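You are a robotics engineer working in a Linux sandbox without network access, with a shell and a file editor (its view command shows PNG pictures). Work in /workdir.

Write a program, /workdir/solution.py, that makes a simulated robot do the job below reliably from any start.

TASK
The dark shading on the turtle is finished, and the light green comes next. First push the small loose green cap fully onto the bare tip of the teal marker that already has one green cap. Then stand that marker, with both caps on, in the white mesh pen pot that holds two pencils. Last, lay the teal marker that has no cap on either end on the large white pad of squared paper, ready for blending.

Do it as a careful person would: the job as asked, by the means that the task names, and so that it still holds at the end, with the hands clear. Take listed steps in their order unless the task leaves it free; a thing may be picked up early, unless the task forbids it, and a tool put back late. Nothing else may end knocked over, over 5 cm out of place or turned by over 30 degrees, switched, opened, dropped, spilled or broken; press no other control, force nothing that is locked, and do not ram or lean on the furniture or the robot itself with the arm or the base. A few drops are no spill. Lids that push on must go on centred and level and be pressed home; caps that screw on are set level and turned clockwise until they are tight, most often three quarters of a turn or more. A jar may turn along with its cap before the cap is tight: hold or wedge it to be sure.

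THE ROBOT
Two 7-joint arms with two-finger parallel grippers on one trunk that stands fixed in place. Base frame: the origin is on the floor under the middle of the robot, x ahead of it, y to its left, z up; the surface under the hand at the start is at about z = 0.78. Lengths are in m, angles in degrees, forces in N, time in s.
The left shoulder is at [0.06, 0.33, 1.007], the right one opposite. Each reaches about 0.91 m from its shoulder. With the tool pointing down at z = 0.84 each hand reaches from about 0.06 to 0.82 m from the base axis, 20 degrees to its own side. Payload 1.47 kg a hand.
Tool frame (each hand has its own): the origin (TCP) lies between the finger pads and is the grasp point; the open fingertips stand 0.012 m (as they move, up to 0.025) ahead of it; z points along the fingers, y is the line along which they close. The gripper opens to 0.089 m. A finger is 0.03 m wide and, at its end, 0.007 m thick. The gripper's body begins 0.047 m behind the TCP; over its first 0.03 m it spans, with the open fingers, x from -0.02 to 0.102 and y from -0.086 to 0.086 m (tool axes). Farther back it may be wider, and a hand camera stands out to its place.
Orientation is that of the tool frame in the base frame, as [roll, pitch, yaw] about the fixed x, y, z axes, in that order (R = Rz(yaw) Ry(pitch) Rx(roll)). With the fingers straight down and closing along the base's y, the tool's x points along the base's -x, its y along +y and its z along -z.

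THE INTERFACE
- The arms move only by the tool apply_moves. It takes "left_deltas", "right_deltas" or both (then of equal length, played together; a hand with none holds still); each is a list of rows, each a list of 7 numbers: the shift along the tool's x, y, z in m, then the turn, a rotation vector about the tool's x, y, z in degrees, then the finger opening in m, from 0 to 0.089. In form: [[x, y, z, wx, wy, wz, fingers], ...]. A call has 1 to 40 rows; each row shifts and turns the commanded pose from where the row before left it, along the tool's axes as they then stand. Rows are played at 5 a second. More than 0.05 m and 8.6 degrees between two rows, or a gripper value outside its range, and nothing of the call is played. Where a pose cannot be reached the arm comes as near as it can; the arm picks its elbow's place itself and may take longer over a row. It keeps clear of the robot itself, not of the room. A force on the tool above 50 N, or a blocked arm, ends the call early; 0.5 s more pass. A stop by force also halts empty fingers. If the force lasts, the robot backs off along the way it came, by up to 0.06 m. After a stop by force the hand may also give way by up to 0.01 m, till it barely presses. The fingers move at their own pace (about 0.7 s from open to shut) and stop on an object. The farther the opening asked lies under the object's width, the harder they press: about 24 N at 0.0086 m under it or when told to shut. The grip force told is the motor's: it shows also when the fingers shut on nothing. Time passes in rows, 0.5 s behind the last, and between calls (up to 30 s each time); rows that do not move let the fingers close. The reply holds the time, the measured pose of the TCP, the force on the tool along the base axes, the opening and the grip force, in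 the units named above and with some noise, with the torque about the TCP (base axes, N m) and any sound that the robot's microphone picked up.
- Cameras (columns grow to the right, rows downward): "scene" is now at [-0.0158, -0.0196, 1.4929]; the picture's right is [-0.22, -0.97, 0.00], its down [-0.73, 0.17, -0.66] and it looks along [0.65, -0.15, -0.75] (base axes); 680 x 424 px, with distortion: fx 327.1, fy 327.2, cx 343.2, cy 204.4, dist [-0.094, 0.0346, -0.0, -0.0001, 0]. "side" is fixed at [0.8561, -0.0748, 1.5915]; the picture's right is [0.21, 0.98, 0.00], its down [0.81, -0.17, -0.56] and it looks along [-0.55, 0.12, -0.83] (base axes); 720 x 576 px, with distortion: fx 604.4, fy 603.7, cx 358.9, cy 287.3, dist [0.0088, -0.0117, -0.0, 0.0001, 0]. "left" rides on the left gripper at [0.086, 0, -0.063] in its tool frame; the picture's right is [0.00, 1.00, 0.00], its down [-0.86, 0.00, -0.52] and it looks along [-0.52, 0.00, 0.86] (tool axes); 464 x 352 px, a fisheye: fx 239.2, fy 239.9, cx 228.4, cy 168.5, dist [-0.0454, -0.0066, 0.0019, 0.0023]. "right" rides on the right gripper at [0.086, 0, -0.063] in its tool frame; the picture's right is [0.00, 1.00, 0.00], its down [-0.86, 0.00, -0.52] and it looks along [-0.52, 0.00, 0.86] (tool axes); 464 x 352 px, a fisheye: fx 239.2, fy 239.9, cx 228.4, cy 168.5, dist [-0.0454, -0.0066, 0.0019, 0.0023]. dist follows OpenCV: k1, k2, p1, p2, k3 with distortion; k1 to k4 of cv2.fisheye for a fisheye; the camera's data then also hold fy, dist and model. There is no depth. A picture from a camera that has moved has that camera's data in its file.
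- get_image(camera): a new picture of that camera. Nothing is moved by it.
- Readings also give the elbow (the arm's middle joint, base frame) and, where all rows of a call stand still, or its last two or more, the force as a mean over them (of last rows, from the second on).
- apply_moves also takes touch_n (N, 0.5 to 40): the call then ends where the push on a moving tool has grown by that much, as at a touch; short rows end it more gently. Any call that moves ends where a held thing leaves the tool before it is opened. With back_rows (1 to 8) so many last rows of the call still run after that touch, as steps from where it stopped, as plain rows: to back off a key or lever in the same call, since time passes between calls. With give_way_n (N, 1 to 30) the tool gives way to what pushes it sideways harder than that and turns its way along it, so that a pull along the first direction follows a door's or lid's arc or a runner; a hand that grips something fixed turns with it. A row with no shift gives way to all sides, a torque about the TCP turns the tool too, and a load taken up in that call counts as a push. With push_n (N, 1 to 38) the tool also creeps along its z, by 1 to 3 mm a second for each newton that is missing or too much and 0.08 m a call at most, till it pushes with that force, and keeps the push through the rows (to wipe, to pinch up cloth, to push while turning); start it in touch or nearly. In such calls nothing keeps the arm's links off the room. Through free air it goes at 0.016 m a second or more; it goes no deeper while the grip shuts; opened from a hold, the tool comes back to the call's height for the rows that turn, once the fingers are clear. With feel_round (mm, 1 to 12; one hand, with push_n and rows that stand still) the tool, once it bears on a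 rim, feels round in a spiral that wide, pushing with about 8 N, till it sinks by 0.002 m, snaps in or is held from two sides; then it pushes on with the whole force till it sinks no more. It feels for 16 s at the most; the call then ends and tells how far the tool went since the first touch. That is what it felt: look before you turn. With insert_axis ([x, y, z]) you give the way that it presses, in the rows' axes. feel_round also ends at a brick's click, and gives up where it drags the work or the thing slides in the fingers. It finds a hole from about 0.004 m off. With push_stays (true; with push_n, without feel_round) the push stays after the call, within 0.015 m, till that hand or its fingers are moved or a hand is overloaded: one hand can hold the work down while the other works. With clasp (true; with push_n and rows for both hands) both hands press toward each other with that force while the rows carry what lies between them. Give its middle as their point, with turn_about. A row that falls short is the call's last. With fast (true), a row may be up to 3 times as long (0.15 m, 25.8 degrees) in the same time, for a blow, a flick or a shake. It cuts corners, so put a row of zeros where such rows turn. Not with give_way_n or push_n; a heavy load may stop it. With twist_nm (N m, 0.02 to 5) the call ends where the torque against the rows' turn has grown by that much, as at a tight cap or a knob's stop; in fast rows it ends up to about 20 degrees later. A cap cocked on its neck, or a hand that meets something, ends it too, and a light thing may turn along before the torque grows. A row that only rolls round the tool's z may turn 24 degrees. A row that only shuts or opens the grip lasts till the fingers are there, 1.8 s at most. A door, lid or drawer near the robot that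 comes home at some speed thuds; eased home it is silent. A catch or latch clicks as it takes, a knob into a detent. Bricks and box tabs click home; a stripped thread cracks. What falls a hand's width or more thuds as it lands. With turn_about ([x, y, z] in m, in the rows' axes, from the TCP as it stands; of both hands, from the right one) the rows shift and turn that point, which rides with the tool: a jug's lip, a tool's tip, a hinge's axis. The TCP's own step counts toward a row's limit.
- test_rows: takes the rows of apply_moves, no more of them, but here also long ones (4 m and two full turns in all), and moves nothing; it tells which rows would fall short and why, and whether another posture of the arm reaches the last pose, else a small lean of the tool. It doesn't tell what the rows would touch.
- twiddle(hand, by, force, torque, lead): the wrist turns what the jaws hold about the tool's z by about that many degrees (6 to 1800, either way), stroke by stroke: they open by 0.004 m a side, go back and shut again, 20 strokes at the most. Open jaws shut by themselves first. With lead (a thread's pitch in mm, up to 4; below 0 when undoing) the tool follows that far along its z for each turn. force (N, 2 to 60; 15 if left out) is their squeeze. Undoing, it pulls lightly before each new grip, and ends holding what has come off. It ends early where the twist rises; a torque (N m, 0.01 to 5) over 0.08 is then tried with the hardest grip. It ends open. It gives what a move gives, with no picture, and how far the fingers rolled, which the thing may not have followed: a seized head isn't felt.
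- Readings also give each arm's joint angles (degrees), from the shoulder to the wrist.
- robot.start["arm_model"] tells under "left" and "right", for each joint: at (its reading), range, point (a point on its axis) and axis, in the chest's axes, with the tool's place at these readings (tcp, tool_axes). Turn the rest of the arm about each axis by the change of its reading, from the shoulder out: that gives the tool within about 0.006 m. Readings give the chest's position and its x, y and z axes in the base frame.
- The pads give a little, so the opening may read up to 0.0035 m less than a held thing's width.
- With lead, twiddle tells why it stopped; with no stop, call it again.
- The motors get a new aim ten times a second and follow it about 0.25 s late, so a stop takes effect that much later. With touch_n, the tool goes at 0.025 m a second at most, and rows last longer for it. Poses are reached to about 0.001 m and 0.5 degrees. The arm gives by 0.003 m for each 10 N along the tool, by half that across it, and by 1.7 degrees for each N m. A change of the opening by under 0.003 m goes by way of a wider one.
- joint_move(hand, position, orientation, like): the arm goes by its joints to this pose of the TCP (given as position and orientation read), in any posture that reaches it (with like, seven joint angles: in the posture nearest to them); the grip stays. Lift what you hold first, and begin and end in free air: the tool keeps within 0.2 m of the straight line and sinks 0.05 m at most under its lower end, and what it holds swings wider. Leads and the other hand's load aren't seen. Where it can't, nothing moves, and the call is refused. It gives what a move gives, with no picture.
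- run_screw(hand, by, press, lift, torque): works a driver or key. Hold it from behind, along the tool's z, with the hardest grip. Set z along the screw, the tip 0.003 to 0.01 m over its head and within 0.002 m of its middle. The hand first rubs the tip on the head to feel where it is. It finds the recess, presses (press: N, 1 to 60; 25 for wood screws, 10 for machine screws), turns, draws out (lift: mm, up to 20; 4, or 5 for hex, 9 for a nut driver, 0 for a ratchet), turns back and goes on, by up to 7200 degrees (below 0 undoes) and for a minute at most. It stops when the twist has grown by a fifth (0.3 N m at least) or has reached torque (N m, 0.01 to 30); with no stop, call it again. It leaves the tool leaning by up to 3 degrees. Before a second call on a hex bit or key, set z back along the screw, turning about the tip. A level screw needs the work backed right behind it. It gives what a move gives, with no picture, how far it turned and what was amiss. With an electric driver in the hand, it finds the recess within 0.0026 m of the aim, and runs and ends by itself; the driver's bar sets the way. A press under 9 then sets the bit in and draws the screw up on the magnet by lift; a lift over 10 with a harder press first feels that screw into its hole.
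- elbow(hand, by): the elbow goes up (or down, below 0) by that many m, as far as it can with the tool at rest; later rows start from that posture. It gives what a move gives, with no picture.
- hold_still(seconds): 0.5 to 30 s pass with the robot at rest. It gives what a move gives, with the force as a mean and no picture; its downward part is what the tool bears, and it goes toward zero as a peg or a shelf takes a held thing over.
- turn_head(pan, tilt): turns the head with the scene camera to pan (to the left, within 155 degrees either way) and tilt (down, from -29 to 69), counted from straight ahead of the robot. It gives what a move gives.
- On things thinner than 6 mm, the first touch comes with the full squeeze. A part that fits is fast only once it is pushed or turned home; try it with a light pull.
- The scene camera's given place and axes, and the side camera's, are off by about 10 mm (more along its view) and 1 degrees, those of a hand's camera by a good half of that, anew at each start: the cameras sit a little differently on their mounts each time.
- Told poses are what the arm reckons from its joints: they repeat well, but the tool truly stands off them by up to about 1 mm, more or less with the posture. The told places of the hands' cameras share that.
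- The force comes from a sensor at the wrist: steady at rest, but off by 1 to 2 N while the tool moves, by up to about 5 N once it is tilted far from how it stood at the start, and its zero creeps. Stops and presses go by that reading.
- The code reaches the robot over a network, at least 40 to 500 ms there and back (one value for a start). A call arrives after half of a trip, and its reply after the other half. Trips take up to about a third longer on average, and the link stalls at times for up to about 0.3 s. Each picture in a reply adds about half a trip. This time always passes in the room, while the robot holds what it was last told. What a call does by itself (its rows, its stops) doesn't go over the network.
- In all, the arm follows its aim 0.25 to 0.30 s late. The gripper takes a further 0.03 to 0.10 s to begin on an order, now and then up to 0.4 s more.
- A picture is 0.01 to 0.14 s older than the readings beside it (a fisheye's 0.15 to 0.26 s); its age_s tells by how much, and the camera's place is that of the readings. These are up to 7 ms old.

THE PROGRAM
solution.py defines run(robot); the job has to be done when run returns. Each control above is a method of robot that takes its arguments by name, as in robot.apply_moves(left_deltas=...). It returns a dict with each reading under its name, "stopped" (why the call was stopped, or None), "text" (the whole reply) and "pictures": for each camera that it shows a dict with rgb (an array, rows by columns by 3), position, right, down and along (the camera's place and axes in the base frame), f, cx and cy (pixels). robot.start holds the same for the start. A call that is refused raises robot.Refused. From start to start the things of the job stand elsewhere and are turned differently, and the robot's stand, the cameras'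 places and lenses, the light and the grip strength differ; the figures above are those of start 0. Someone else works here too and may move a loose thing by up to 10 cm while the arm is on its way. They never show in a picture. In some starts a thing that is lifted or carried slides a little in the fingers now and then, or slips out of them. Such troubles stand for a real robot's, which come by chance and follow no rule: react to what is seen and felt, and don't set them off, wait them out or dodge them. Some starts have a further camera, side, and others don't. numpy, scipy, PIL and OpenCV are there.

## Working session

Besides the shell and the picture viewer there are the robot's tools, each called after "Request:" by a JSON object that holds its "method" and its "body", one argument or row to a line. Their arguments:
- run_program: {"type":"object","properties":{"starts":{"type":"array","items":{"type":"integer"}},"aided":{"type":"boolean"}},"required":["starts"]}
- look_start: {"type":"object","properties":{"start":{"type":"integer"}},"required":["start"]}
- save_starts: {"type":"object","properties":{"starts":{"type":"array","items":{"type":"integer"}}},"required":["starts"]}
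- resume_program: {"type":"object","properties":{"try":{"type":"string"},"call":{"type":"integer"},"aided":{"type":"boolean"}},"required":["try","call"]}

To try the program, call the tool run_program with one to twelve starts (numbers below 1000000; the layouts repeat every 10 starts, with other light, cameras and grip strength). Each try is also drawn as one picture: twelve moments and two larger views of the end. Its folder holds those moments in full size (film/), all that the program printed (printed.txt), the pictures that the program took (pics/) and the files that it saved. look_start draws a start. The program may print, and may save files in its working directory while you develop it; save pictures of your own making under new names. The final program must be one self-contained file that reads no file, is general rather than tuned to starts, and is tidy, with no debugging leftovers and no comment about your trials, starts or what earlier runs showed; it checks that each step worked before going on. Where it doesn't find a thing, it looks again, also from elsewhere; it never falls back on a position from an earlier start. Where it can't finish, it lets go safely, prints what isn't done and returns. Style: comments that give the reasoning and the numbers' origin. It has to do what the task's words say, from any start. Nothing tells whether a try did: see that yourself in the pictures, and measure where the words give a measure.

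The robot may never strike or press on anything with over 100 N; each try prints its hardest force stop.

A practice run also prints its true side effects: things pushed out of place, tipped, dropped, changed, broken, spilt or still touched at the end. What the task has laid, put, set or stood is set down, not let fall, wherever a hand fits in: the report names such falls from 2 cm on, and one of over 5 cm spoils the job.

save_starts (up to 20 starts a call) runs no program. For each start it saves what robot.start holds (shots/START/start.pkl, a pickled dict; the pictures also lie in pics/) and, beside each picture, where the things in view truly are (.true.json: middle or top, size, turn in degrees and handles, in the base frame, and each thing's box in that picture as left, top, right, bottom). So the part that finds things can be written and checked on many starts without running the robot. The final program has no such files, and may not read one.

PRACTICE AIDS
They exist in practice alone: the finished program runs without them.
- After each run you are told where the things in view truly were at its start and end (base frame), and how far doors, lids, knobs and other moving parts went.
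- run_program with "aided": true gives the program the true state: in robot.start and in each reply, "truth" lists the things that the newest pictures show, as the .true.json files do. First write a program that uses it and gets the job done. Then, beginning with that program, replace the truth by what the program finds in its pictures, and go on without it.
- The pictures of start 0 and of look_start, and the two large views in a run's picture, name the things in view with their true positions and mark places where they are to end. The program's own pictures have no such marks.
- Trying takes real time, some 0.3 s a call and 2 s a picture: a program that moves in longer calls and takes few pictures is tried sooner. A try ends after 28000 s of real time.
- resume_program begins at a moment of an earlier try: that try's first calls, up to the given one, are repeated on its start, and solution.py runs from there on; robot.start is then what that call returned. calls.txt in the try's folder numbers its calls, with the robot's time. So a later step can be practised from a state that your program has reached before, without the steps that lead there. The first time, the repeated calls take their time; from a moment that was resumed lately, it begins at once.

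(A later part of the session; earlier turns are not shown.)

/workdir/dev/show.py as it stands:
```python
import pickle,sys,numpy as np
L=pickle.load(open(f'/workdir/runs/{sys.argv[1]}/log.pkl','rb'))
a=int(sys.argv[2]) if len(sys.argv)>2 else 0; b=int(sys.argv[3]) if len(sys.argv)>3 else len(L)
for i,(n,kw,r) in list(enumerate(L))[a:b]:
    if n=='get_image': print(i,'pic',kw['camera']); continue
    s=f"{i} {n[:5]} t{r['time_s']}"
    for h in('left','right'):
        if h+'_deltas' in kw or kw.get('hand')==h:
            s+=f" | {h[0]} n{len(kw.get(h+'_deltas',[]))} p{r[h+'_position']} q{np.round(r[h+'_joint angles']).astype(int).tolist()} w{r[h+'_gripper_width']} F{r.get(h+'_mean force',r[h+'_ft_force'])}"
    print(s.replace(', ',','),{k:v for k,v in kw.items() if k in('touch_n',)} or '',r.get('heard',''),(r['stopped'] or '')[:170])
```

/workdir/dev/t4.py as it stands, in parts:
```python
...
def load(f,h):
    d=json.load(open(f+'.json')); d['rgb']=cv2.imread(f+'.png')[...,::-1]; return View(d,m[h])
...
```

Request:
{"method": "run_program", "body": {
  "starts": [1,2,3,4,5,6,7,8,9],
  "aided": true
}}

```text
start 1: the program ran to its end; ended at 261 s after 189 calls; force stops 0; side effects: marker dark is still touched; marker dark/cap is still touched; picture: runs/011_start1/film.png
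truly, at the start (base frame, m): dark green marker middle [0.672, 0.228, 0.786], turned -126.0 degrees; pen pot top [0.402, -0.113, 0.784], turned -4.0 degrees; light green marker middle [0.41, 0.165, 0.786], turned 0.0 degrees; grid paper pad middle [0.612, -0.093, 0.782], turned -88.0 degrees; pencil middle [0.418, -0.119, 0.857], turned -3.0 degrees; pencil middle [0.419, -0.109, 0.857], turned -4.0 degrees; pen pot middle [0.402, -0.113, 0.829], turned -4.0 degrees; dark green brush tip cap middle [0.47, -0.03, 0.797], turned -90.0 degrees; white card panel middle [0.598, -0.245, 0.78], its own corners [[0.53, -0.2, 0.78], [0.533, -0.295, 0.78], [0.666, -0.29, 0.78], [0.663, -0.195, 0.78]], 100% lying open; turtle card strip middle [0.605, -0.061, 0.784], its own corners [[0.513, -0.001, 0.784], [0.646, -0.162, 0.784], [0.697, -0.12, 0.784], [0.564, 0.041, 0.784]], 100% lying open; green card strip middle [0.59, -0.36, 0.78], its own corners [[0.538, -0.325, 0.78], [0.533, -0.385, 0.78], [0.642, -0.395, 0.78], [0.647, -0.335, 0.78]], 100% lying open; dark green fine tip cap middle [0.609, 0.272, 0.787], turned 54.0 degrees; square punch ram middle [0.778, -0.25, 0.814], slid to -0.0 (shut 0.0, open 0.008); square punch lever middle [0.804, -0.25, 0.833], turned to -0.0 degrees (shut 0.0, open 20.0); dotted embossing plate middle [0.575, -0.525, 0.783], turned -88.0 degrees; stamp scrubber middle [0.575, 0.49, 0.786], turned -88.0 degrees
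truly, at the end (base frame, m): dark green marker middle [0.418, 0.414, 0.96], turned -180.0 degrees; pen pot top [0.402, -0.113, 0.784], turned -4.0 degrees; light green marker middle [0.41, 0.165, 0.786], turned 0.0 degrees; grid paper pad middle [0.612, -0.093, 0.782], turned -88.0 degrees; dark green brush tip cap middle [0.422, -0.42, 0.957], turned -90.0 degrees; dark green fine tip cap middle [0.418, 0.491, 0.96], turned 0.0 degrees; stamp scrubber middle [0.575, 0.49, 0.786], turned -88.0 degrees; green card strip middle [0.59, -0.36, 0.78], its own corners [[0.538, -0.325, 0.78], [0.533, -0.385, 0.78], [0.642, -0.395, 0.78], [0.647, -0.335, 0.78]], 100% lying open; dotted embossing plate middle [0.575, -0.525, 0.783], turned -88.0 degrees; white card panel middle [0.598, -0.245, 0.78], its own corners [[0.53, -0.2, 0.78], [0.533, -0.295, 0.78], [0.666, -0.29, 0.78], [0.663, -0.195, 0.78]], 100% lying open; pencil middle [0.418, -0.119, 0.857], turned -3.0 degrees; pencil middle [0.419, -0.109, 0.857], turned -4.0 degrees; thanks stamp middle [0.695, 0.385, 0.789], turned -82.0 degrees; flower stamp middle [0.7, 0.475, 0.789], turned -100.0 degrees; pen pot middle [0.402, -0.113, 0.829], turned -4.0 degrees; small white card middle [0.71, -0.515, 0.78], its own corners [[0.675, -0.453, 0.78], [0.669, -0.573, 0.78], [0.745, -0.577, 0.78], [0.751, -0.457, 0.78]], 100% lying open
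truly, parts that move: square punch ram slides from 0 (shut) to 8 (open) mm: -0 at the start, -0 to -0 on the way, -0 at the end; square punch lever turns from 0 (shut) to 20 (open) degrees: -0 at the start, -0 to -0 on the way, -0 at the end; spray button slides from 0 (shut) to 6 (open) mm: -0 at the start, -0 to -0 on the way, -0 at the end; turtle stamp case lid turns from 0 (shut) to 178 (open) degrees: -0 at the start, -0 to -0 on the way, -0 at the end
calibration 0.7799329126240833 [770 635]
SLID the capped marker [ 1.1  0.6 -1.1] 0.7
SLID the loose cap [-1.6 -1.   0.5] 0.0
align 20.6 0.9
align 0.8 0.3
touch True 9.5 [ 0.5  0.8 -1.5] 
relax 9.8 [ 0.81 -0.37 -1.9 ] 
Trying again: the cap didn't go on
SLID the loose cap [ 0.5 -1.5 -0.2] 0.0
SLID the loose cap [ 0.1 -1.7  0. ] 0.0
align 20.7 0.4
align 0.9 0.4
touch False -0.4 [ 0.01 -2.7   1.27] 
relax -0.4 [-0.11 -3.23  0.38] 
Trying again: the cap didn't go on
align 21.6 0.4
align 0.4 0.4
touch False -0.1 [ 0.23 -2.98  0.84] 
relax 0.1 [ 0.09 -3.33  1.04] 
Trying again: the cap didn't go on
SLID the loose cap [-0.2 -1.8  0. ] 0.0
SLID the loose cap [ 0.2 -1.6 -0.1] 0.0
align 21.1 0.3
align 0.6 0.3
touch False -0.4 [-0.3  -2.32  0.67] 
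relax -0.5 [-0.25 -2.94  0.37] 
Trying again: the cap didn't go on
SLID the loose cap [-0.4 -1.5  0.4] 0.0
align 20.3 0.3
SLID the loose cap [ 0.  -1.5 -0.9] 0.0
align 1.8 0.4
SLID the loose cap [ 0.9 -1.5  0.3] 0.0
align 1.2 0.3
SLID the loose cap [-0.2 -1.7 -0. ] 0.0
align 0.6 0.3
touch False -0.4 [-0.2  -2.42  1.75] 
relax -0.4 [ 0.89 -2.88  1.34] 
Trying again: the cap didn't go on
SLID the loose cap [-0.1 -1.7 -0.2] 0.0
align 21.7 0.3
SLID the loose cap [-0.7 -1.4 -0.1] 0.0
align 0.7 0.1
touch False 0.3 [ 0.4  -2.7   1.26] 
relax 0.3 [-0.03 -3.16  0.99] 
Trying again: the cap didn't go on
align 20.4 0.3
SLID the loose cap [ 0.9 -1.4  0.3] 0.0
align 0.6 0.3
touch False 0.2 [-0.03 -2.43  1.61] 
relax 0.3 [-0.12 -2.96  1.04] 
Trying again: the cap didn't go on
SLID the loose cap [-0.6 -1.5 -0.2] 0.0
SLID the loose cap [-0.2 -1.7 -0. ] 0.0
align 21.2 0.2
align 0.4 0.2
touch True 10.8 [1.9 0.3 0. ] 
relax 10.8 [ 1.51  0.62 -0.2 ] 
Trying again: the cap didn't go on
align 21.1 0.6
align 0.3 0.4
touch False 0.4 [-1.04 -2.78  1.61] 
relax 0.4 [-1.18 -3.4   1.3 ] 
Trying again: the cap didn't go on
SLID the loose cap [ 0.8 -1.4  0.5] 0.0
SLID the loose cap [-0.8 -1.9 -0.2] 0.0
align 21.4 0.4
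align 0.5 0.4
touch False -0.5 [ 0.   -2.9   1.26] 
relax -0.4 [-0.03 -3.38  1.02] 
Trying again: the cap didn't go on
SLID the loose cap [ 0.5 -1.5  0.4] 0.0
align 20.4 0.2
SLID the loose cap [-0.  -1.9 -0.7] 0.0
align 0.9 0.5
touch True 9.5 [ 1.1  0.9 -2.1] 
relax 10.6 [ 1.09  0.23 -1.22] 
Trying again: the cap didn't go on
SLID the loose cap [-0.2 -1.6  0.9] 0.0
SLID the loose cap [-0.1 -1.6 -0.9] 0.0
align 22.0 0.4
align 0.3 0.4
touch False 0.2 [ 0.26 -2.77  0.73] 
relax 0.2 [-0.31 -3.42  0.93] 
Trying again: the cap didn't go on

start 2: the program ran to its end; ended at 290 s after 147 calls; force stops 0; side effects: none; picture: runs/011_start2/film.png
truly, at the start (base frame, m): dark green marker middle [0.722, 0.228, 0.786], turned -126.0 degrees; pen pot top [0.379, -0.388, 0.784], turned -137.0 degrees; light green marker middle [0.46, 0.165, 0.786], turned 0.0 degrees; grid paper pad middle [0.666, -0.161, 0.782], turned 108.0 degrees; spray button middle [0.63, 0.625, 0.892], slid to -0.0 (shut 0.0, open 0.006); stamp cleaner spray middle [0.63, 0.625, 0.83], turned -90.0 degrees; gift box lid middle [0.625, 0.79, 0.816], turned -84.0 degrees; dark green brush tip cap middle [0.52, -0.03, 0.797], turned -90.0 degrees; pencil middle [0.363, -0.396, 0.857], turned -136.0 degrees; pencil middle [0.37, -0.403, 0.857], turned -137.0 degrees; gift box middle [0.625, 0.79, 0.8], turned -84.0 degrees; pen pot middle [0.379, -0.388, 0.829], turned -137.0 degrees; stamp scrubber middle [0.625, 0.49, 0.786], turned -88.0 degrees; white card panel middle [0.648, -0.245, 0.78], its own corners [[0.58, -0.2, 0.78], [0.583, -0.295, 0.78], [0.716, -0.29, 0.78], [0.713, -0.195, 0.78]], 100% lying open; turtle card strip middle [0.682, -0.19, 0.784], its own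 corners [[0.787, -0.222, 0.784], [0.615, -0.104, 0.784], [0.577, -0.158, 0.784], [0.749, -0.277, 0.784]], 100% lying open; star stamp middle [0.745, 0.555, 0.789], turned -70.0 degrees
truly, at the end (base frame, m): dark green marker middle [0.394, -0.407, 0.878], turned 133.0 degrees; pen pot top [0.379, -0.388, 0.784], turned -137.0 degrees; light green marker middle [0.703, -0.133, 0.79], turned -122.0 degrees; grid paper pad middle [0.666, -0.161, 0.782], turned 108.0 degrees; dark green brush tip cap middle [0.394, -0.407, 0.925], turned -137.0 degrees; pencil middle [0.37, -0.403, 0.857], turned -138.0 degrees; pencil middle [0.363, -0.396, 0.857], turned -137.0 degrees; pen pot middle [0.379, -0.388, 0.829], turned -137.0 degrees; dark green fine tip cap middle [0.394, -0.407, 0.801], turned -47.0 degrees; spray button middle [0.63, 0.625, 0.892], slid to -0.0 (shut 0.0, open 0.006); stamp cleaner spray middle [0.63, 0.625, 0.83], turned -90.0 degrees; dotted embossing plate middle [0.625, -0.525, 0.783], turned -88.0 degrees; stamp scrubber middle [0.625, 0.49, 0.786], turned -88.0 degrees
truly, parts that move: spray button slides from 0 (shut) to 6 (open) mm: -0 at the start, -0 to -0 on the way, -0 at the end; square punch ram slides from 0 (shut) to 8 (open) mm: -0 at the start, -0 to -0 on the way, -0 at the end; square punch lever turns from 0 (shut) to 20 (open) degrees: -0 at the start, -0 to -0 on the way, -0 at the end; turtle stamp case lid turns from 0 (shut) to 178 (open) degrees: -0 at the start, -0 to -0 on the way, -0 at the end
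calibration 0.7789988638692743 [668 645]
SLID the capped marker [ 1.5  0.7 -1.2] 0.8
align 20.3 0.8
align 0.3 0.3
touch False -0.4 [-0.89 -1.37  2.55] 
relax -0.4 [-1.11 -1.5   2.81] 
Trying again: the cap didn't go on
align 20.9 0.4
align 0.4 0.1
touch False -0.5 [-0.85 -1.25  2.2 ] 
relax -0.6 [-0.93 -1.49  2.57] 
Trying again: the cap didn't go on
align 21.0 0.2
align 0.5 0.2
touch True 10.1 [-0.9  0.8  0.8] 
relax 10.1 [-0.78  0.84  0.52] 
Trying again: the cap didn't go on
align 22.4 0.3
align 0.5 0.3
touch False -0.4 [-1.38 -1.15  2.49] 
relax -0.3 [-1.65 -1.38  2.55] 
Trying again: the cap didn't go on
align 19.9 0.4
align 0.8 0.2
touch False -0.5 [-1.55 -1.18  1.98] 
relax -0.7 [-1.59 -1.53  1.92] 
Trying again: the cap didn't go on
align 21.2 0.3
align 0.6 0.6
touch True -0.6 [-1.07 -1.14  2.64] 
press -1.7 [0.  0.4 0.5] snap
relax -1.6 [-0.82  2.05 -0.84] snap

start 3: the program ran to its end; ended at 164 s after 85 calls; force stops 0; side effects: none; picture: runs/011_start3/film.png
truly, at the start (base frame, m): dark green marker middle [0.672, 0.278, 0.786], turned -126.0 degrees; pen pot top [0.467, -0.246, 0.784], turned -1.0 degrees; light green marker middle [0.41, 0.215, 0.786], turned 0.0 degrees; grid paper pad middle [0.604, 0.0, 0.782], turned -3.0 degrees; pencil middle [0.484, -0.241, 0.857], turned -2.0 degrees; pencil middle [0.483, -0.252, 0.857], turned -1.0 degrees; dark green fine tip cap middle [0.609, 0.322, 0.787], turned 54.0 degrees; pen pot middle [0.467, -0.246, 0.829], turned -1.0 degrees; dark green brush tip cap middle [0.47, 0.02, 0.797], turned -90.0 degrees; turtle card strip middle [0.571, -0.004, 0.784], its own corners [[0.502, -0.09, 0.784], [0.676, 0.026, 0.784], [0.639, 0.082, 0.784], [0.466, -0.035, 0.784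]], 100% lying open; thanks stamp middle [0.695, 0.435, 0.789], turned -82.0 degrees; white card panel middle [0.598, -0.195, 0.78], its own corners [[0.53, -0.15, 0.78], [0.533, -0.245, 0.78], [0.666, -0.24, 0.78], [0.663, -0.145, 0.78]], 100% lying open; stamp scrubber middle [0.575, 0.54, 0.786], turned -88.0 degrees; turtle stamp middle [0.794, 0.171, 0.789], turned -40.0 degrees; green card strip middle [0.59, -0.31, 0.78], its own corners [[0.538, -0.275, 0.78], [0.533, -0.335, 0.78], [0.642, -0.345, 0.78], [0.647, -0.285, 0.78]], 100% lying open; flower stamp middle [0.7, 0.525, 0.789], turned -100.0 degrees
truly, at the end (base frame, m): dark green marker middle [0.468, -0.221, 0.878], turned -92.0 degrees; pen pot top [0.467, -0.246, 0.784], turned -1.0 degrees; light green marker middle [0.633, -0.029, 0.79], turned -58.0 degrees; grid paper pad middle [0.604, 0.0, 0.782], turned -3.0 degrees; spray button middle [0.58, 0.675, 0.892], slid to -0.0 (shut 0.0, open 0.006); stamp cleaner spray middle [0.58, 0.675, 0.83], turned -90.0 degrees; stamp scrubber middle [0.575, 0.54, 0.786], turned -88.0 degrees; dotted embossing plate middle [0.575, -0.475, 0.783], turned -88.0 degrees; dark green brush tip cap middle [0.468, -0.221, 0.925], turned -2.0 degrees; pencil middle [0.483, -0.252, 0.857], turned -1.0 degrees; pencil middle [0.484, -0.241, 0.857], turned -2.0 degrees; pen pot middle [0.467, -0.246, 0.829], turned -1.0 degrees; gift box lid middle [0.575, 0.84, 0.816], turned -84.0 degrees
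truly, parts that move: spray button slides from 0 (shut) to 6 (open) mm: -0 at the start, -0 to -0 on the way, -0 at the end; square punch ram slides from 0 (shut) to 8 (open) mm: -0 at the start, -0 to -0 on the way, -0 at the end; square punch lever turns from 0 (shut) to 20 (open) degrees: -0 at the start, -0 to -0 on the way, -0 at the end; turtle stamp case lid turns from 0 (shut) to 178 (open) degrees: -0 at the start, -0 to -0 on the way, -0 at the end
calibration 0.7802511832891708 [815 453]
align 22.0 0.5
align 0.9 0.3
touch True -0.0 [-0.6 -0.3  1. ] 
press -1.5 [ 1.1 -0.1  0.2] snap
relax -1.4 [ 2.23  2.01 -0.45] snap

start 4: the program ran to its end; ended at 193 s after 85 calls; force stops 0; side effects: none; picture: runs/011_start4/film.png
truly, at the start (base frame, m): dark green marker middle [0.722, 0.228, 0.786], turned -126.0 degrees; pen pot top [0.378, -0.079, 0.784], turned -62.0 degrees; light green marker middle [0.46, 0.165, 0.786], turned 0.0 degrees; grid paper pad middle [0.65, -0.008, 0.782], turned -92.0 degrees; pencil middle [0.381, -0.096, 0.857], turned -61.0 degrees; pencil middle [0.391, -0.091, 0.857], turned -62.0 degrees; pen pot middle [0.378, -0.079, 0.829], turned -62.0 degrees; dark green brush tip cap middle [0.52, -0.03, 0.797], turned -90.0 degrees; dark green fine tip cap middle [0.659, 0.272, 0.787], turned 54.0 degrees; white card panel middle [0.648, -0.245, 0.78], its own corners [[0.58, -0.2, 0.78], [0.583, -0.295, 0.78], [0.716, -0.29, 0.78], [0.713, -0.195, 0.78]], 100% lying open; turtle card strip middle [0.645, 0.025, 0.784], its own corners [[0.558, 0.091, 0.784], [0.678, -0.08, 0.784], [0.732, -0.042, 0.784], [0.612, 0.129, 0.784]], 100% lying open
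truly, at the end (base frame, m): dark green marker middle [0.357, -0.091, 0.878], turned -151.0 degrees; light green marker middle [0.622, -0.043, 0.79], turned -142.0 degrees; grid paper pad middle [0.65, -0.008, 0.782], turned -92.0 degrees; spray button middle [0.63, 0.625, 0.892], slid to -0.0 (shut 0.0, open 0.006); stamp cleaner spray middle [0.63, 0.625, 0.83], turned -90.0 degrees; dotted embossing plate middle [0.625, -0.525, 0.783], turned -88.0 degrees; stamp scrubber middle [0.625, 0.49, 0.786], turned -88.0 degrees
truly, parts that move: spray button slides from 0 (shut) to 6 (open) mm: -0 at the start, -0 to -0 on the way, -0 at the end; square punch ram slides from 0 (shut) to 8 (open) mm: -0 at the start, -0 to -0 on the way, -0 at the end; square punch lever turns from 0 (shut) to 20 (open) degrees: -0 at the start, -0 to -0 on the way, -0 at the end; turtle stamp case lid turns from 0 (shut) to 178 (open) degrees: -0 at the start, -0 to -0 on the way, -0 at the end
calibration 0.7794728604106156 [919 731]
SLID the capped marker [-0.3  0.5 -1.9] 4.2
align 21.7 4.3
align 0.3 0.5
touch True 0.0 [-1.03 -2.31  2.73] 
press -1.4 [-0.4 -0.6  0.9] snap
relax -1.1 [-1.08  1.11 -0.66] snap
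SLID the marker without caps [0.8 1.  0.9] 0.1

start 5: the program ran to its end; ended at 173 s after 86 calls; force stops 0; side effects: none; picture: runs/011_start5/film.png
truly, at the start (base frame, m): dark green marker middle [0.621, 0.228, 0.786], turned -126.0 degrees; pen pot top [0.352, -0.26, 0.784], turned 77.0 degrees; light green marker middle [0.36, 0.165, 0.786], turned 0.0 degrees; grid paper pad middle [0.55, -0.101, 0.782], turned 180.0 degrees; pencil middle [0.351, -0.242, 0.857], turned 76.0 degrees; pencil middle [0.361, -0.245, 0.857], turned 77.0 degrees; pen pot middle [0.352, -0.26, 0.829], turned 77.0 degrees; dark green brush tip cap middle [0.42, -0.03, 0.797], turned -90.0 degrees; dark green fine tip cap middle [0.559, 0.272, 0.787], turned 54.0 degrees; white card panel middle [0.548, -0.245, 0.78], its own corners [[0.48, -0.2, 0.78], [0.483, -0.295, 0.78], [0.616, -0.29, 0.78], [0.613, -0.195, 0.78]], 100% lying open; turtle card strip middle [0.583, -0.095, 0.784], its own corners [[0.647, -0.006, 0.784], [0.479, -0.131, 0.784], [0.519, -0.184, 0.784], [0.686, -0.059, 0.784]], 100% lying open; green card strip middle [0.54, -0.36, 0.78], its own corners [[0.488, -0.325, 0.78], [0.483, -0.385, 0.78], [0.592, -0.395, 0.78], [0.597, -0.335, 0.78]], 100% lying open; turtle stamp middle [0.744, 0.121, 0.789], turned -40.0 degrees; thanks stamp middle [0.645, 0.385, 0.789], turned -82.0 degrees
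truly, at the end (base frame, m): dark green marker middle [0.376, -0.265, 0.878], turned 77.0 degrees; pen pot top [0.352, -0.26, 0.784], turned 77.0 degrees; light green marker middle [0.541, -0.058, 0.79], turned -55.0 degrees; grid paper pad middle [0.55, -0.101, 0.782], turned 180.0 degrees; spray button middle [0.53, 0.625, 0.892], slid to -0.0 (shut 0.0, open 0.006); stamp cleaner spray middle [0.53, 0.625, 0.83], turned -90.0 degrees; dark green brush tip cap middle [0.376, -0.265, 0.925], turned 167.0 degrees; dotted embossing plate middle [0.525, -0.525, 0.783], turned -88.0 degrees; stamp scrubber middle [0.525, 0.49, 0.786], turned -88.0 degrees; gift box lid middle [0.525, 0.79, 0.816], turned -84.0 degrees; pencil middle [0.361, -0.245, 0.857], turned 77.0 degrees; pencil middle [0.351, -0.242, 0.857], turned 76.0 degrees; pen pot middle [0.352, -0.26, 0.829], turned 77.0 degrees; gift box middle [0.525, 0.79, 0.8], turned -84.0 degrees; dark green fine tip cap middle [0.376, -0.265, 0.801], turned -103.0 degrees; green card strip middle [0.54, -0.36, 0.78], its own corners [[0.488, -0.325, 0.78], [0.483, -0.385, 0.78], [0.592, -0.395, 0.78], [0.597, -0.335, 0.78]], 100% lying open
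truly, parts that move: spray button slides from 0 (shut) to 6 (open) mm: -0 at the start, -0 to -0 on the way, -0 at the end; square punch ram slides from 0 (shut) to 8 (open) mm: -0 at the start, -0 to -0 on the way, -0 at the end; square punch lever turns from 0 (shut) to 20 (open) degrees: -0 at the start, -0 to -0 on the way, -0 at the end; turtle stamp case lid turns from 0 (shut) to 178 (open) degrees: -0 at the start, -0 to -0 on the way, -0 at the end
calibration 0.7799332105367467 [767 537]
SLID the capped marker [ 0.   1.2 -1.4] 0.8
align 21.1 0.3
align 0.7 0.1
touch True 0.8 [-0.7 -1.   0.2] 
press -0.3 [ 0.9 -1.3  0.5] snap
relax -0.2 [ 1.1   0.19 -1.48] snap

start 6: the program ran to its end; ended at 305 s after 182 calls; force stops 0; side effects: marker dark is still touched; marker dark/cap is still touched; picture: runs/011_start6/film.png
truly, at the start (base frame, m): dark green marker middle [0.672, 0.228, 0.786], turned -126.0 degrees; pen pot top [0.438, -0.35, 0.784], turned 109.0 degrees; light green marker middle [0.41, 0.165, 0.786], turned 0.0 degrees; grid paper pad middle [0.647, -0.05, 0.782], turned -2.0 degrees; pencil middle [0.437, -0.333, 0.857], turned 110.0 degrees; pencil middle [0.427, -0.336, 0.857], turned 109.0 degrees; pen pot middle [0.438, -0.35, 0.829], turned 109.0 degrees; dark green brush tip cap middle [0.47, -0.03, 0.797], turned -90.0 degrees; white card panel middle [0.598, -0.245, 0.78], its own corners [[0.53, -0.2, 0.78], [0.533, -0.295, 0.78], [0.666, -0.29, 0.78], [0.663, -0.195, 0.78]], 100% lying open; dark green fine tip cap middle [0.609, 0.272, 0.787], turned 54.0 degrees; turtle card strip middle [0.614, -0.055, 0.784], its own corners [[0.547, -0.142, 0.784], [0.719, -0.022, 0.784], [0.681, 0.032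, 0.784], [0.509, -0.087, 0.784]], 100% lying open; green card strip middle [0.59, -0.36, 0.78], its own corners [[0.538, -0.325, 0.78], [0.533, -0.385, 0.78], [0.642, -0.395, 0.78], [0.647, -0.335, 0.78]], 100% lying open; square punch ram middle [0.778, -0.25, 0.814], slid to -0.0 (shut 0.0, open 0.008); square punch lever middle [0.804, -0.25, 0.833], turned to -0.0 degrees (shut 0.0, open 20.0); thanks stamp middle [0.695, 0.385, 0.789], turned -82.0 degrees; turtle stamp middle [0.794, 0.121, 0.789], turned -40.0 degrees
truly, at the end (base frame, m): dark green marker middle [0.421, 0.416, 0.959], turned 180.0 degrees; pen pot top [0.438, -0.35, 0.784], turned 109.0 degrees; light green marker middle [0.41, 0.165, 0.786], turned 0.0 degrees; grid paper pad middle [0.647, -0.05, 0.782], turned -2.0 degrees; dark green brush tip cap middle [0.419, -0.414, 0.945], turned -90.0 degrees; dark green fine tip cap middle [0.421, 0.492, 0.951], turned 0.0 degrees; pencil middle [0.427, -0.336, 0.857], turned 109.0 degrees; pencil middle [0.437, -0.333, 0.857], turned 110.0 degrees; pen pot middle [0.438, -0.35, 0.829], turned 109.0 degrees; stamp scrubber middle [0.575, 0.49, 0.786], turned -88.0 degrees; green card strip middle [0.59, -0.36, 0.78], its own corners [[0.538, -0.325, 0.78], [0.533, -0.385, 0.78], [0.642, -0.395, 0.78], [0.647, -0.335, 0.78]], 100% lying open; dotted embossing plate middle [0.575, -0.525, 0.783], turned -88.0 degrees; white card panel middle [0.597, -0.257, 0.78], its own corners [[0.532, -0.208, 0.78], [0.53, -0.303, 0.78], [0.663, -0.305, 0.78], [0.665, -0.21, 0.78]], 100% lying open; thanks stamp middle [0.695, 0.385, 0.789], turned -82.0 degrees; flower stamp middle [0.7, 0.475, 0.789], turned -100.0 degrees; small white card middle [0.71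, -0.515, 0.78], its own corners [[0.675, -0.453, 0.78], [0.669, -0.573, 0.78], [0.745, -0.577, 0.78], [0.751, -0.457, 0.78]], 100% lying open
truly, parts that move: square punch ram slides from 0 (shut) to 8 (open) mm: -0 at the start, -0 to -0 on the way, -0 at the end; square punch lever turns from 0 (shut) to 20 (open) degrees: -0 at the start, -0 to -0 on the way, -0 at the end; spray button slides from 0 (shut) to 6 (open) mm: -0 at the start, -0 to -0 on the way, -0 at the end; turtle stamp case lid turns from 0 (shut) to 178 (open) degrees: -0 at the start, -0 to -0 on the way, -0 at the end
ILT -30.9 {'name': 'dark green brush tip cap', 'centre': [0.525, -0.123, 0.902], 'size': [0.014, 0.013, 0.035], 'yaw': 18.0, 'tilt': 106, 'foot_top_z': [0.888, 0.916]}
align 0.4 0.2
touch True 29.2 [-0.1  0.   0.3] 
relax 29.0 [-0.07 -0.78  0.23] 
Trying again: the cap didn't go on
CAP TILT -29.5 {'name': 'dark green brush tip cap', 'centre': [0.535, -0.139, 0.905], 'size': [0.014, 0.013, 0.035], 'yaw': 18.0, 'tilt': 105, 'foot_top_z': [0.892, 0.919]}
CAP TILT -31.2 {'name': 'dark green brush tip cap', 'centre': [0.535, -0.141, 0.909], 'size': [0.014, 0.013, 0.035], 'yaw': 18.0, 'tilt': 106, 'foot_top_z': [0.895, 0.923]}
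align 20.9 0.1
CAP TILT -31.2 {'name': 'dark green brush tip cap', 'centre': [0.525, -0.124, 0.903], 'size': [0.014, 0.013, 0.035], 'yaw': 18.0, 'tilt': 106, 'foot_top_z': [0.889, 0.917]}
align 0.2 0.1
touch True 28.7 [ 0.3 -0.2  0.4] 
relax 28.7 [ 0.18 -0.54  0.29] 
Trying again: the cap didn't go on
SLID the capped marker [0.3 1.7 0.1] 1.0
CAP TILT -29.8 {'name': 'dark green brush tip cap', 'centre': [0.534, -0.139, 0.907], 'size': [0.014, 0.013, 0.035], 'yaw': 18.0, 'tilt': 105, 'foot_top_z': [0.893, 0.921]}
CAP TILT -31.2 {'name': 'dark green brush tip cap', 'centre': [0.535, -0.141, 0.908], 'size': [0.014, 0.013, 0.035], 'yaw': 18.0, 'tilt': 106, 'foot_top_z': [0.894, 0.922]}
align 21.3 0.3
SLID the capped marker [-0.   1.8 -0.3] 1.0
CAP TILT -29.8 {'name': 'dark green brush tip cap', 'centre': [0.525, -0.123, 0.903], 'size': [0.014, 0.013, 0.035], 'yaw': 18.0, 'tilt': 105, 'foot_top_z': [0.889, 0.917]}
align 0.6 0.4
touch True 28.3 [-0.3 -0.6  0.3] 
relax 28.6 [ 0.24 -0.45  0.35] 
Trying again: the cap didn't go on
CAP TILT -29.7 {'name': 'dark green brush tip cap', 'centre': [0.534, -0.139, 0.905], 'size': [0.014, 0.013, 0.035], 'yaw': 19.0, 'tilt': 105, 'foot_top_z': [0.892, 0.919]}
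CAP TILT -30.1 {'name': 'dark green brush tip cap', 'centre': [0.535, -0.141, 0.91], 'size': [0.014, 0.013, 0.035], 'yaw': 18.0, 'tilt': 105, 'foot_top_z': [0.896, 0.923]}
align 21.2 0.3
CAP TILT -31.3 {'name': 'dark green brush tip cap', 'centre': [0.524, -0.124, 0.903], 'size': [0.014, 0.013, 0.035], 'yaw': 18.0, 'tilt': 106, 'foot_top_z': [0.889, 0.917]}
align 1.3 0.3
CAP TILT -31.3 {'name': 'dark green brush tip cap', 'centre': [0.525, -0.123, 0.904], 'size': [0.014, 0.013, 0.035], 'yaw': 18.0, 'tilt': 106, 'foot_top_z': [0.89, 0.918]}
align 0.6 0.4
touch True 28.5 [-0.2 -0.5  0.4] 
relax 28.6 [-0.18 -0.59  0.31] 
Trying again: the cap didn't go on

start 7: the program ran to its end; ended at 181 s after 94 calls; force stops 0; side effects: none; picture: runs/011_start7/film.png
truly, at the start (base frame, m): dark green marker middle [0.622, 0.178, 0.786], turned -126.0 degrees; pen pot top [0.367, -0.356, 0.784], turned -31.0 degrees; light green marker middle [0.36, 0.115, 0.786], turned 0.0 degrees; grid paper pad middle [0.553, -0.065, 0.782], turned 76.0 degrees; white card panel middle [0.548, -0.295, 0.78], its own corners [[0.48, -0.25, 0.78], [0.483, -0.345, 0.78], [0.616, -0.34, 0.78], [0.613, -0.245, 0.78]], 100% lying open; pencil middle [0.384, -0.36, 0.857], turned -31.0 degrees; pencil middle [0.378, -0.369, 0.857], turned -31.0 degrees; green card strip middle [0.54, -0.41, 0.78], its own corners [[0.488, -0.375, 0.78], [0.483, -0.435, 0.78], [0.592, -0.445, 0.78], [0.597, -0.385, 0.78]], 100% lying open; square punch lever middle [0.754, -0.3, 0.833], turned to -0.0 degrees (shut 0.0, open 20.0); turtle card strip middle [0.551, -0.098, 0.784], its own corners [[0.622, -0.181, 0.784], [0.54, 0.011, 0.784], [0.479, -0.015, 0.784], [0.562, -0.207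, 0.784]], 100% lying open; pen pot middle [0.367, -0.356, 0.829], turned -31.0 degrees; dark green brush tip cap middle [0.42, -0.08, 0.797], turned -90.0 degrees; square punch middle [0.755, -0.3, 0.803], turned -90.0 degrees; dark green fine tip cap middle [0.559, 0.222, 0.787], turned 54.0 degrees; turtle stamp case lid middle [0.789, -0.079, 0.794], turned to -0.0 degrees (shut 0.0, open 178.0); turtle stamp case middle [0.789, -0.074, 0.784], turned -92.0 degrees
truly, at the end (base frame, m): dark green marker middle [0.38, -0.336, 0.878], turned 59.0 degrees; pen pot top [0.367, -0.356, 0.784], turned -31.0 degrees; light green marker middle [0.588, -0.042, 0.79], turned 21.0 degrees; grid paper pad middle [0.553, -0.065, 0.782], turned 76.0 degrees; spray button middle [0.53, 0.575, 0.892], slid to -0.0 (shut 0.0, open 0.006); dark green brush tip cap middle [0.38, -0.336, 0.925], turned 149.0 degrees; pencil middle [0.378, -0.369, 0.857], turned -31.0 degrees; pencil middle [0.384, -0.361, 0.857], turned -32.0 degrees; stamp cleaner spray middle [0.53, 0.575, 0.83], turned -90.0 degrees; pen pot middle [0.367, -0.356, 0.829], turned -31.0 degrees; dotted embossing plate middle [0.525, -0.575, 0.783], turned -88.0 degrees; dark green fine tip cap middle [0.38, -0.336, 0.801], turned -121.0 degrees; gift box lid middle [0.525, 0.74, 0.816], turned -84.0 degrees; stamp scrubber middle [0.525, 0.44, 0.786], turned -88.0 degrees; gift box middle [0.525, 0.74, 0.8], turned -84.0 degrees; green card strip middle [0.54, -0.41, 0.78], its own corners [[0.488, -0.375, 0.78], [0.483, -0.435, 0.78], [0.592, -0.445, 0.78], [0.597, -0.385, 0.78]], 100% lying open
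truly, parts that move: square punch lever turns from 0 (shut) to 20 (open) degrees: -0 at the start, -0 to -0 on the way, -0 at the end; turtle stamp case lid turns from 0 (shut) to 178 (open) degrees: -0 at the start, -0 to -0 on the way, -0 at the end; spray button slides from 0 (shut) to 6 (open) mm: -0 at the start, -0 to -0 on the way, -0 at the end; square punch ram slides from 0 (shut) to 8 (open) mm: -0 at the start, -0 to -0 on the way, -0 at the end
calibration 0.7799486485140956 [679 642]
SLID the capped marker [-0.8  0.4 -1.4] 1.0
align 23.6 1.3
SLID the loose cap [-0.1 -1.6  0.1] 0.0
align 1.4 0.4
SLID the loose cap [-0.3 -1.5  0.1] 0.0
align 0.6 0.3
touch True 0.8 [-0.2 -1.3 -0.2] 
press -0.3 [ 1.3 -0.3  0. ] snap
relax -0.9 [ 3.13  0.38 -2.18] snap
SLID the capped marker [-1.5 -1.1 -2.2] 0.5
SLID the capped marker [ 2.1 -1.   0.6] 0.3
SLID the capped marker [-1.7 -1.1  0.3] 0.0

start 8: the program ran to its end; ended at 82 s after 44 calls; force stops 0; side effects: marker dark is still touched; picture: runs/011_start8/film.png
truly, at the start (base frame, m): dark green marker middle [0.722, 0.178, 0.786], turned -126.0 degrees; pen pot top [0.497, -0.145, 0.784], turned 6.0 degrees; light green marker middle [0.46, 0.115, 0.786], turned 0.0 degrees; grid paper pad middle [0.696, -0.008, 0.782], turned -92.0 degrees; pencil middle [0.514, -0.149, 0.857], turned 6.0 degrees; pencil middle [0.513, -0.138, 0.857], turned 6.0 degrees; pen pot middle [0.497, -0.145, 0.829], turned 6.0 degrees; dark green brush tip cap middle [0.52, -0.08, 0.797], turned -90.0 degrees; white card panel middle [0.648, -0.295, 0.78], its own corners [[0.58, -0.25, 0.78], [0.583, -0.345, 0.78], [0.716, -0.34, 0.78], [0.713, -0.245, 0.78]], 100% lying open; spray button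 middle [0.63, 0.575, 0.892], slid to -0.0 (shut 0.0, open 0.006); green card strip middle [0.64, -0.41, 0.78], its own corners [[0.588, -0.375, 0.78], [0.583, -0.435, 0.78], [0.692, -0.445, 0.78], [0.697, -0.385, 0.78]], 100% lying open; stamp cleaner spray middle [0.63, 0.575, 0.83], turned -90.0 degrees; gift box lid middle [0.625, 0.74, 0.816], turned -84.0 degrees; turtle card strip middle [0.692, 0.025, 0.784], its own corners [[0.605, 0.092, 0.784], [0.724, -0.08, 0.784], [0.779, -0.042, 0.784], [0.66, 0.13, 0.784]], 100% lying open; gift box middle [0.625, 0.74, 0.8], turned -84.0 degrees; stamp scrubber middle [0.625, 0.44, 0.786], turned -88.0 degrees
truly, at the end (base frame, m): dark green marker middle [0.419, 0.415, 0.954], turned -180.0 degrees; pen pot top [0.497, -0.145, 0.784], turned 6.0 degrees; light green marker middle [0.46, 0.115, 0.786], turned 0.0 degrees; grid paper pad middle [0.696, -0.008, 0.782], turned -92.0 degrees; dark green fine tip cap middle [0.419, 0.489, 0.974], turned 0.0 degrees; spray button middle [0.63, 0.575, 0.892], slid to -0.0 (shut 0.0, open 0.006); stamp scrubber middle [0.625, 0.44, 0.786], turned -88.0 degrees; stamp cleaner spray middle [0.63, 0.575, 0.83], turned -90.0 degrees; flower stamp middle [0.75, 0.425, 0.789], turned -100.0 degrees; thanks stamp middle [0.745, 0.335, 0.789], turned -82.0 degrees; star stamp middle [0.745, 0.505, 0.789], turned -70.0 degrees; gift box lid middle [0.625, 0.74, 0.816], turned -84.0 degrees; dotted embossing plate middle [0.625, -0.575, 0.783], turned -88.0 degrees; gift box middle [0.625, 0.74, 0.8], turned -84.0 degrees
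truly, parts that move: spray button slides from 0 (shut) to 6 (open) mm: -0 at the start, -0 to -0 on the way, -0 at the end; square punch ram slides from 0 (shut) to 8 (open) mm: -0 at the start, -0 to -0 on the way, -0 at the end; square punch lever turns from 0 (shut) to 20 (open) degrees: -0 at the start, -0 to -0 on the way, -0 at the end
calibration 0.7782161750724578 [987 892]
Trying again: the right hand didn't get where it should
Trying again: the right hand didn't get where it should
Trying again: the right hand didn't get where it should
Trying again: the right hand didn't get where it should
Trying again: the right hand didn't get where it should
Trying again: the right hand didn't get where it should
Trying again: the right hand didn't get where it should
Trying again: the right hand didn't get where it should
Trying again: the right hand didn't get where it should
Trying again: the right hand didn't get where it should
Trying again: the right hand didn't get where it should
Trying again: the right hand didn't get where it should

start 9: the program ran to its end; ended at 247 s after 112 calls; force stops 0; side effects: none; picture: runs/011_start9/film.png
truly, at the start (base frame, m): dark green marker middle [0.622, 0.178, 0.786], turned -126.0 degrees; pen pot top [0.291, -0.125, 0.784], turned -154.0 degrees; light green marker middle [0.36, 0.115, 0.786], turned 0.0 degrees; grid paper pad middle [0.546, -0.04, 0.782], turned 6.0 degrees; pencil middle [0.278, -0.137, 0.857], turned -155.0 degrees; dark green brush tip cap middle [0.42, -0.08, 0.797], turned -90.0 degrees; pencil middle [0.274, -0.127, 0.857], turned -154.0 degrees; pen pot middle [0.291, -0.125, 0.829], turned -154.0 degrees; turtle card strip middle [0.514, -0.049, 0.784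], its own corners [[0.46, -0.145, 0.784], [0.613, -0.002, 0.784], [0.568, 0.046, 0.784], [0.415, -0.097, 0.784]], 100% lying open; white card panel middle [0.548, -0.295, 0.78], its own corners [[0.48, -0.25, 0.78], [0.483, -0.345, 0.78], [0.616, -0.34, 0.78], [0.613, -0.245, 0.78]], 100% lying open; dark green fine tip cap middle [0.559, 0.222, 0.787], turned 54.0 degrees; green card strip middle [0.54, -0.41, 0.78], its own corners [[0.488, -0.375, 0.78], [0.483, -0.435, 0.78], [0.592, -0.445, 0.78], [0.597, -0.385, 0.78]], 100% lying open; square punch ram middle [0.728, -0.3, 0.814], slid to -0.0 (shut 0.0, open 0.008); stamp scrubber middle [0.525, 0.44, 0.786], turned -88.0 degrees; thanks stamp middle [0.645, 0.335, 0.789], turned -82.0 degrees; square punch lever middle [0.754, -0.3, 0.833], turned to -0.0 degrees (shut 0.0, open 20.0)
truly, at the end (base frame, m): dark green marker middle [0.302, -0.146, 0.878], turned 115.0 degrees; pen pot top [0.291, -0.125, 0.784], turned -154.0 degrees; light green marker middle [0.583, -0.063, 0.79], turned -44.0 degrees; grid paper pad middle [0.546, -0.04, 0.782], turned 6.0 degrees; spray button middle [0.53, 0.575, 0.892], slid to -0.0 (shut 0.0, open 0.006); stamp cleaner spray middle [0.53, 0.575, 0.83], turned -90.0 degrees; dotted embossing plate middle [0.525, -0.575, 0.783], turned -88.0 degrees; gift box lid middle [0.525, 0.74, 0.816], turned -84.0 degrees; stamp scrubber middle [0.525, 0.44, 0.786], turned -88.0 degrees; gift box middle [0.525, 0.74, 0.8], turned -84.0 degrees; green card strip middle [0.54, -0.41, 0.78], its own corners [[0.488, -0.375, 0.78], [0.483, -0.435, 0.78], [0.592, -0.445, 0.78], [0.597, -0.385, 0.78]], 100% lying open; star stamp middle [0.645, 0.505, 0.789], turned -70.0 degrees
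truly, parts that move: square punch ram slides from 0 (shut) to 8 (open) mm: -0 at the start, -0 to -0 on the way, -0 at the end; square punch lever turns from 0 (shut) to 20 (open) degrees: -0 at the start, -0 to -0 on the way, -0 at the end; spray button slides from 0 (shut) to 6 (open) mm: -0 at the start, -0 to -0 on the way, -0 at the end; turtle stamp case lid turns from 0 (shut) to 178 (open) degrees: -0 at the start, -0 to -0 on the way, -0 at the end
calibration 0.7798725372324348 [872 797]
align 21.4 0.1
align 0.3 0.1
touch False -0.8 [-1.07 -1.25  1.42] 
relax -0.8 [-1.04 -1.26  2.26] 
Trying again: the cap didn't go on
align 21.6 0.3
SLID the capped marker [-1.2 -0.7 -0.9] 0.8
align 2.0 0.6
align 0.3 0.1
touch False 0.4 [-1.63 -1.83  1.6 ] 
relax 0.3 [-1.87 -1.81  1.97] 
Trying again: the cap didn't go on
align 21.1 0.2
align 0.8 0.5
touch True 0.6 [-2.16 -1.43  1.78] 
press -0.6 [-0.2  0.6 -0.9] snap
relax -0.5 [ 2.3   1.91 -2.22] snap
```

```bash
cd /workdir; head -8 runs/011_start6/printed.txt | cut -c1-220; python dev/show.py 011_start6 20 52 | grep -v pic | cut -c1-260; python dev/show.py 011_start8 20 32| grep -v pic | cut -c1-260; python - <<'E'
import pickle,numpy as np
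L=pickle.load(open('/workdir/runs/011_start8/log.pkl','rb'))
for i in (27,28,29): print(i,[l for l in L[i][2]['text'].split('\n') if 'hand' in l or 'stop' in l])
E
```

```text
calibration 0.7799973811423142 [960 520]
SLID the capped marker [-0.3  1.5 -0.5] 0.8
Trying again: the loose cap slipped out of the fingers
SEARCH the loose cap [[0.719, -0.695, 0.0], [0.584, -0.177, 0.788]]
Trying again: the loose cap slipped out of the fingers
Trying again: the right hand didn't get where it should
Trying again: the right hand didn't get where it should
SEARCH the loose cap [[0.407, -0.914, 0.0], [0.384, 0.035, 0.787]]
20 apply t40.8 | l n26 p[0.6691,0.2308,0.8781] q[8,33,1,86,0,60,-27] w0.0601 F[0.44,-0.06,-0.24]   
22 apply t42.9 | l n4 p[0.6684,0.2305,0.8412] q[9,36,1,88,-1,57,-25] w0.04 F[0.45,0.04,-0.41]   
23 apply t47.7 | l n20 p[0.6684,0.2305,0.8073] q[10,38,-1,90,1,52,-26] w0.04 F[0.17,-0.25,0.25] {'touch_n': 3}  
25 apply t50.0 | l n3 p[0.6685,0.2305,0.8074] q[10,38,-1,90,1,52,-26] w0.0137 F[0.24,-0.17,0.16]   
26 apply t52.0 | l n6 p[0.6685,0.2304,0.8514] q[10,35,-1,88,1,57,-26] w0.0137 F[0.18,-0.03,0.0]   
27 apply t59.9 | r n35 p[0.4701,-0.0298,0.8934] q[15,13,23,115,-6,53,40] w0.0601 F[-0.23,0.36,-0.02]   
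29 apply t62.0 | r n4 p[0.4703,-0.0299,0.8555] q[15,16,22,117,-8,48,42] w0.04 F[-0.07,0.13,-0.08]   
30 apply t66.8 | r n20 p[0.4705,-0.0299,0.8219] q[16,20,21,119,-10,43,44] w0.04 F[-0.19,0.02,0.44] {'touch_n': 3}  
32 apply t69.0 | r n3 p[0.4704,-0.0299,0.8219] q[16,20,21,119,-10,43,44] w0.0137 F[-0.18,-0.12,0.5]   
33 apply t71.0 | r n6 p[0.47,-0.0298,0.8646] q[16,15,22,117,-8,49,42] w0.0137 F[-0.58,0.1,0.66]   
36 apply t75.8 | r n29 p[0.4561,-0.1444,1.0198] q[10,-8,17,116,-3,72,2] w0.0 F[-0.3,-1.1,0.9]  thud, thud stopped in row 13 (right hand): the held thing left the tool; the commanded pose is now the measured one
37 apply t79.5 | l n14 p[0.4202,0.4203,0.9804] q[-2,-20,-10,134,-4,66,-101] w0.0133 F[-0.14,0.0,0.27]   
38 apply t85.3 | r n22 p[0.2975,-0.5797,1.0511] q[12,-40,-43,127,-26,85,-130] w0.0889 F[-0.74,0.11,0.26]   
39 turn_ t86.6   
42 apply t90.9 | l n13 p[0.4494,0.1075,0.9802] q[14,-5,15,120,1,64,-61] w0.0133 F[0.42,-0.72,-0.11]   
44 apply t97.0 | r n24 p[0.6357,-0.2264,0.8707] q[27,56,-48,63,53,103,-152] w0.0598 F[-0.14,-0.36,-0.13]   
46 apply t99.1 | r n4 p[0.6212,-0.2134,0.8425] q[32,55,-49,71,54,98,-155] w0.0396 F[-0.49,-0.15,0.01]   
47 apply t103.9 | r n20 p[0.6091,-0.2012,0.8137] q[34,55,-48,76,54,94,-156] w0.0396 F[-0.27,-0.06,0.39] {'touch_n': 3}  
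49 apply t106.2 | r n3 p[0.6091,-0.2012,0.8137] q[34,55,-48,76,54,94,-156] w0.0137 F[-0.38,0.03,0.6]   
50 apply t108.2 | r n6 p[0.624,-0.2152,0.8501] q[31,55,-49,70,54,99,-154] w0.0137 F[-0.39,-0.15,0.64]   
20 apply t39.0 | l n25 p[0.6984,0.1945,0.876] q[7,31,4,94,7,42,-31] w0.0599 F[0.3,-0.44,-0.43]   
22 apply t40.5 | l n4 p[0.7059,0.1902,0.8437] q[8,35,3,93,7,38,-29] w0.04 F[0.25,-0.17,-0.67]   
23 apply t45.1 | l n20 p[0.714,0.1845,0.8086] q[8,40,4,92,7,35,-29] w0.04 F[0.29,-0.09,-0.27] {'touch_n': 3}  
25 apply t46.9 | l n3 p[0.714,0.1846,0.8088] q[8,40,4,92,7,35,-29] w0.0137 F[0.34,-0.22,-0.07]   
26 apply t48.8 | l n6 p[0.7049,0.1899,0.852] q[8,34,4,93,6,39,-29] w0.0137 F[0.25,-0.12,-0.54]   
27 apply t57.6 | r n40 p[0.5194,-0.0204,0.9636] q[56,50,-18,51,-18,112,122] w0.0599 F[0.9,0.4,0.2]   
28 apply t58.8 | r n6 p[0.5197,-0.0126,0.9337] q[58,51,-19,54,-18,107,130] w0.0599 F[0.6,1.0,0.6]   
29 apply t59.6 | r n5 p[0.5197,-0.0125,0.9339] q[58,51,-19,55,-18,107,130] w0.0599 F[0.6,0.9,0.4]   
30 apply t60.5 | r n5 p[0.5197,-0.0124,0.9339] q[58,51,-19,55,-18,107,130] w0.0599 F[0.6,0.9,0.5]   
31 apply t61.4 | r n5 p[0.5197,-0.0125,0.9339] q[58,51,-19,55,-18,107,130] w0.0599 F[0.4,0.9,0.5]   
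27 []
28 ['right hand out of reach, approached as far as the arm can: row 2 (row 2: the arm would meet the other arm; short by 0.004 m and 0.0 degrees)']
29 ['right hand out of reach, approached as far as the arm can: row 1 (row 1: the arm would meet the other arm; short by 0.024 m and 0.0 degrees)']
```

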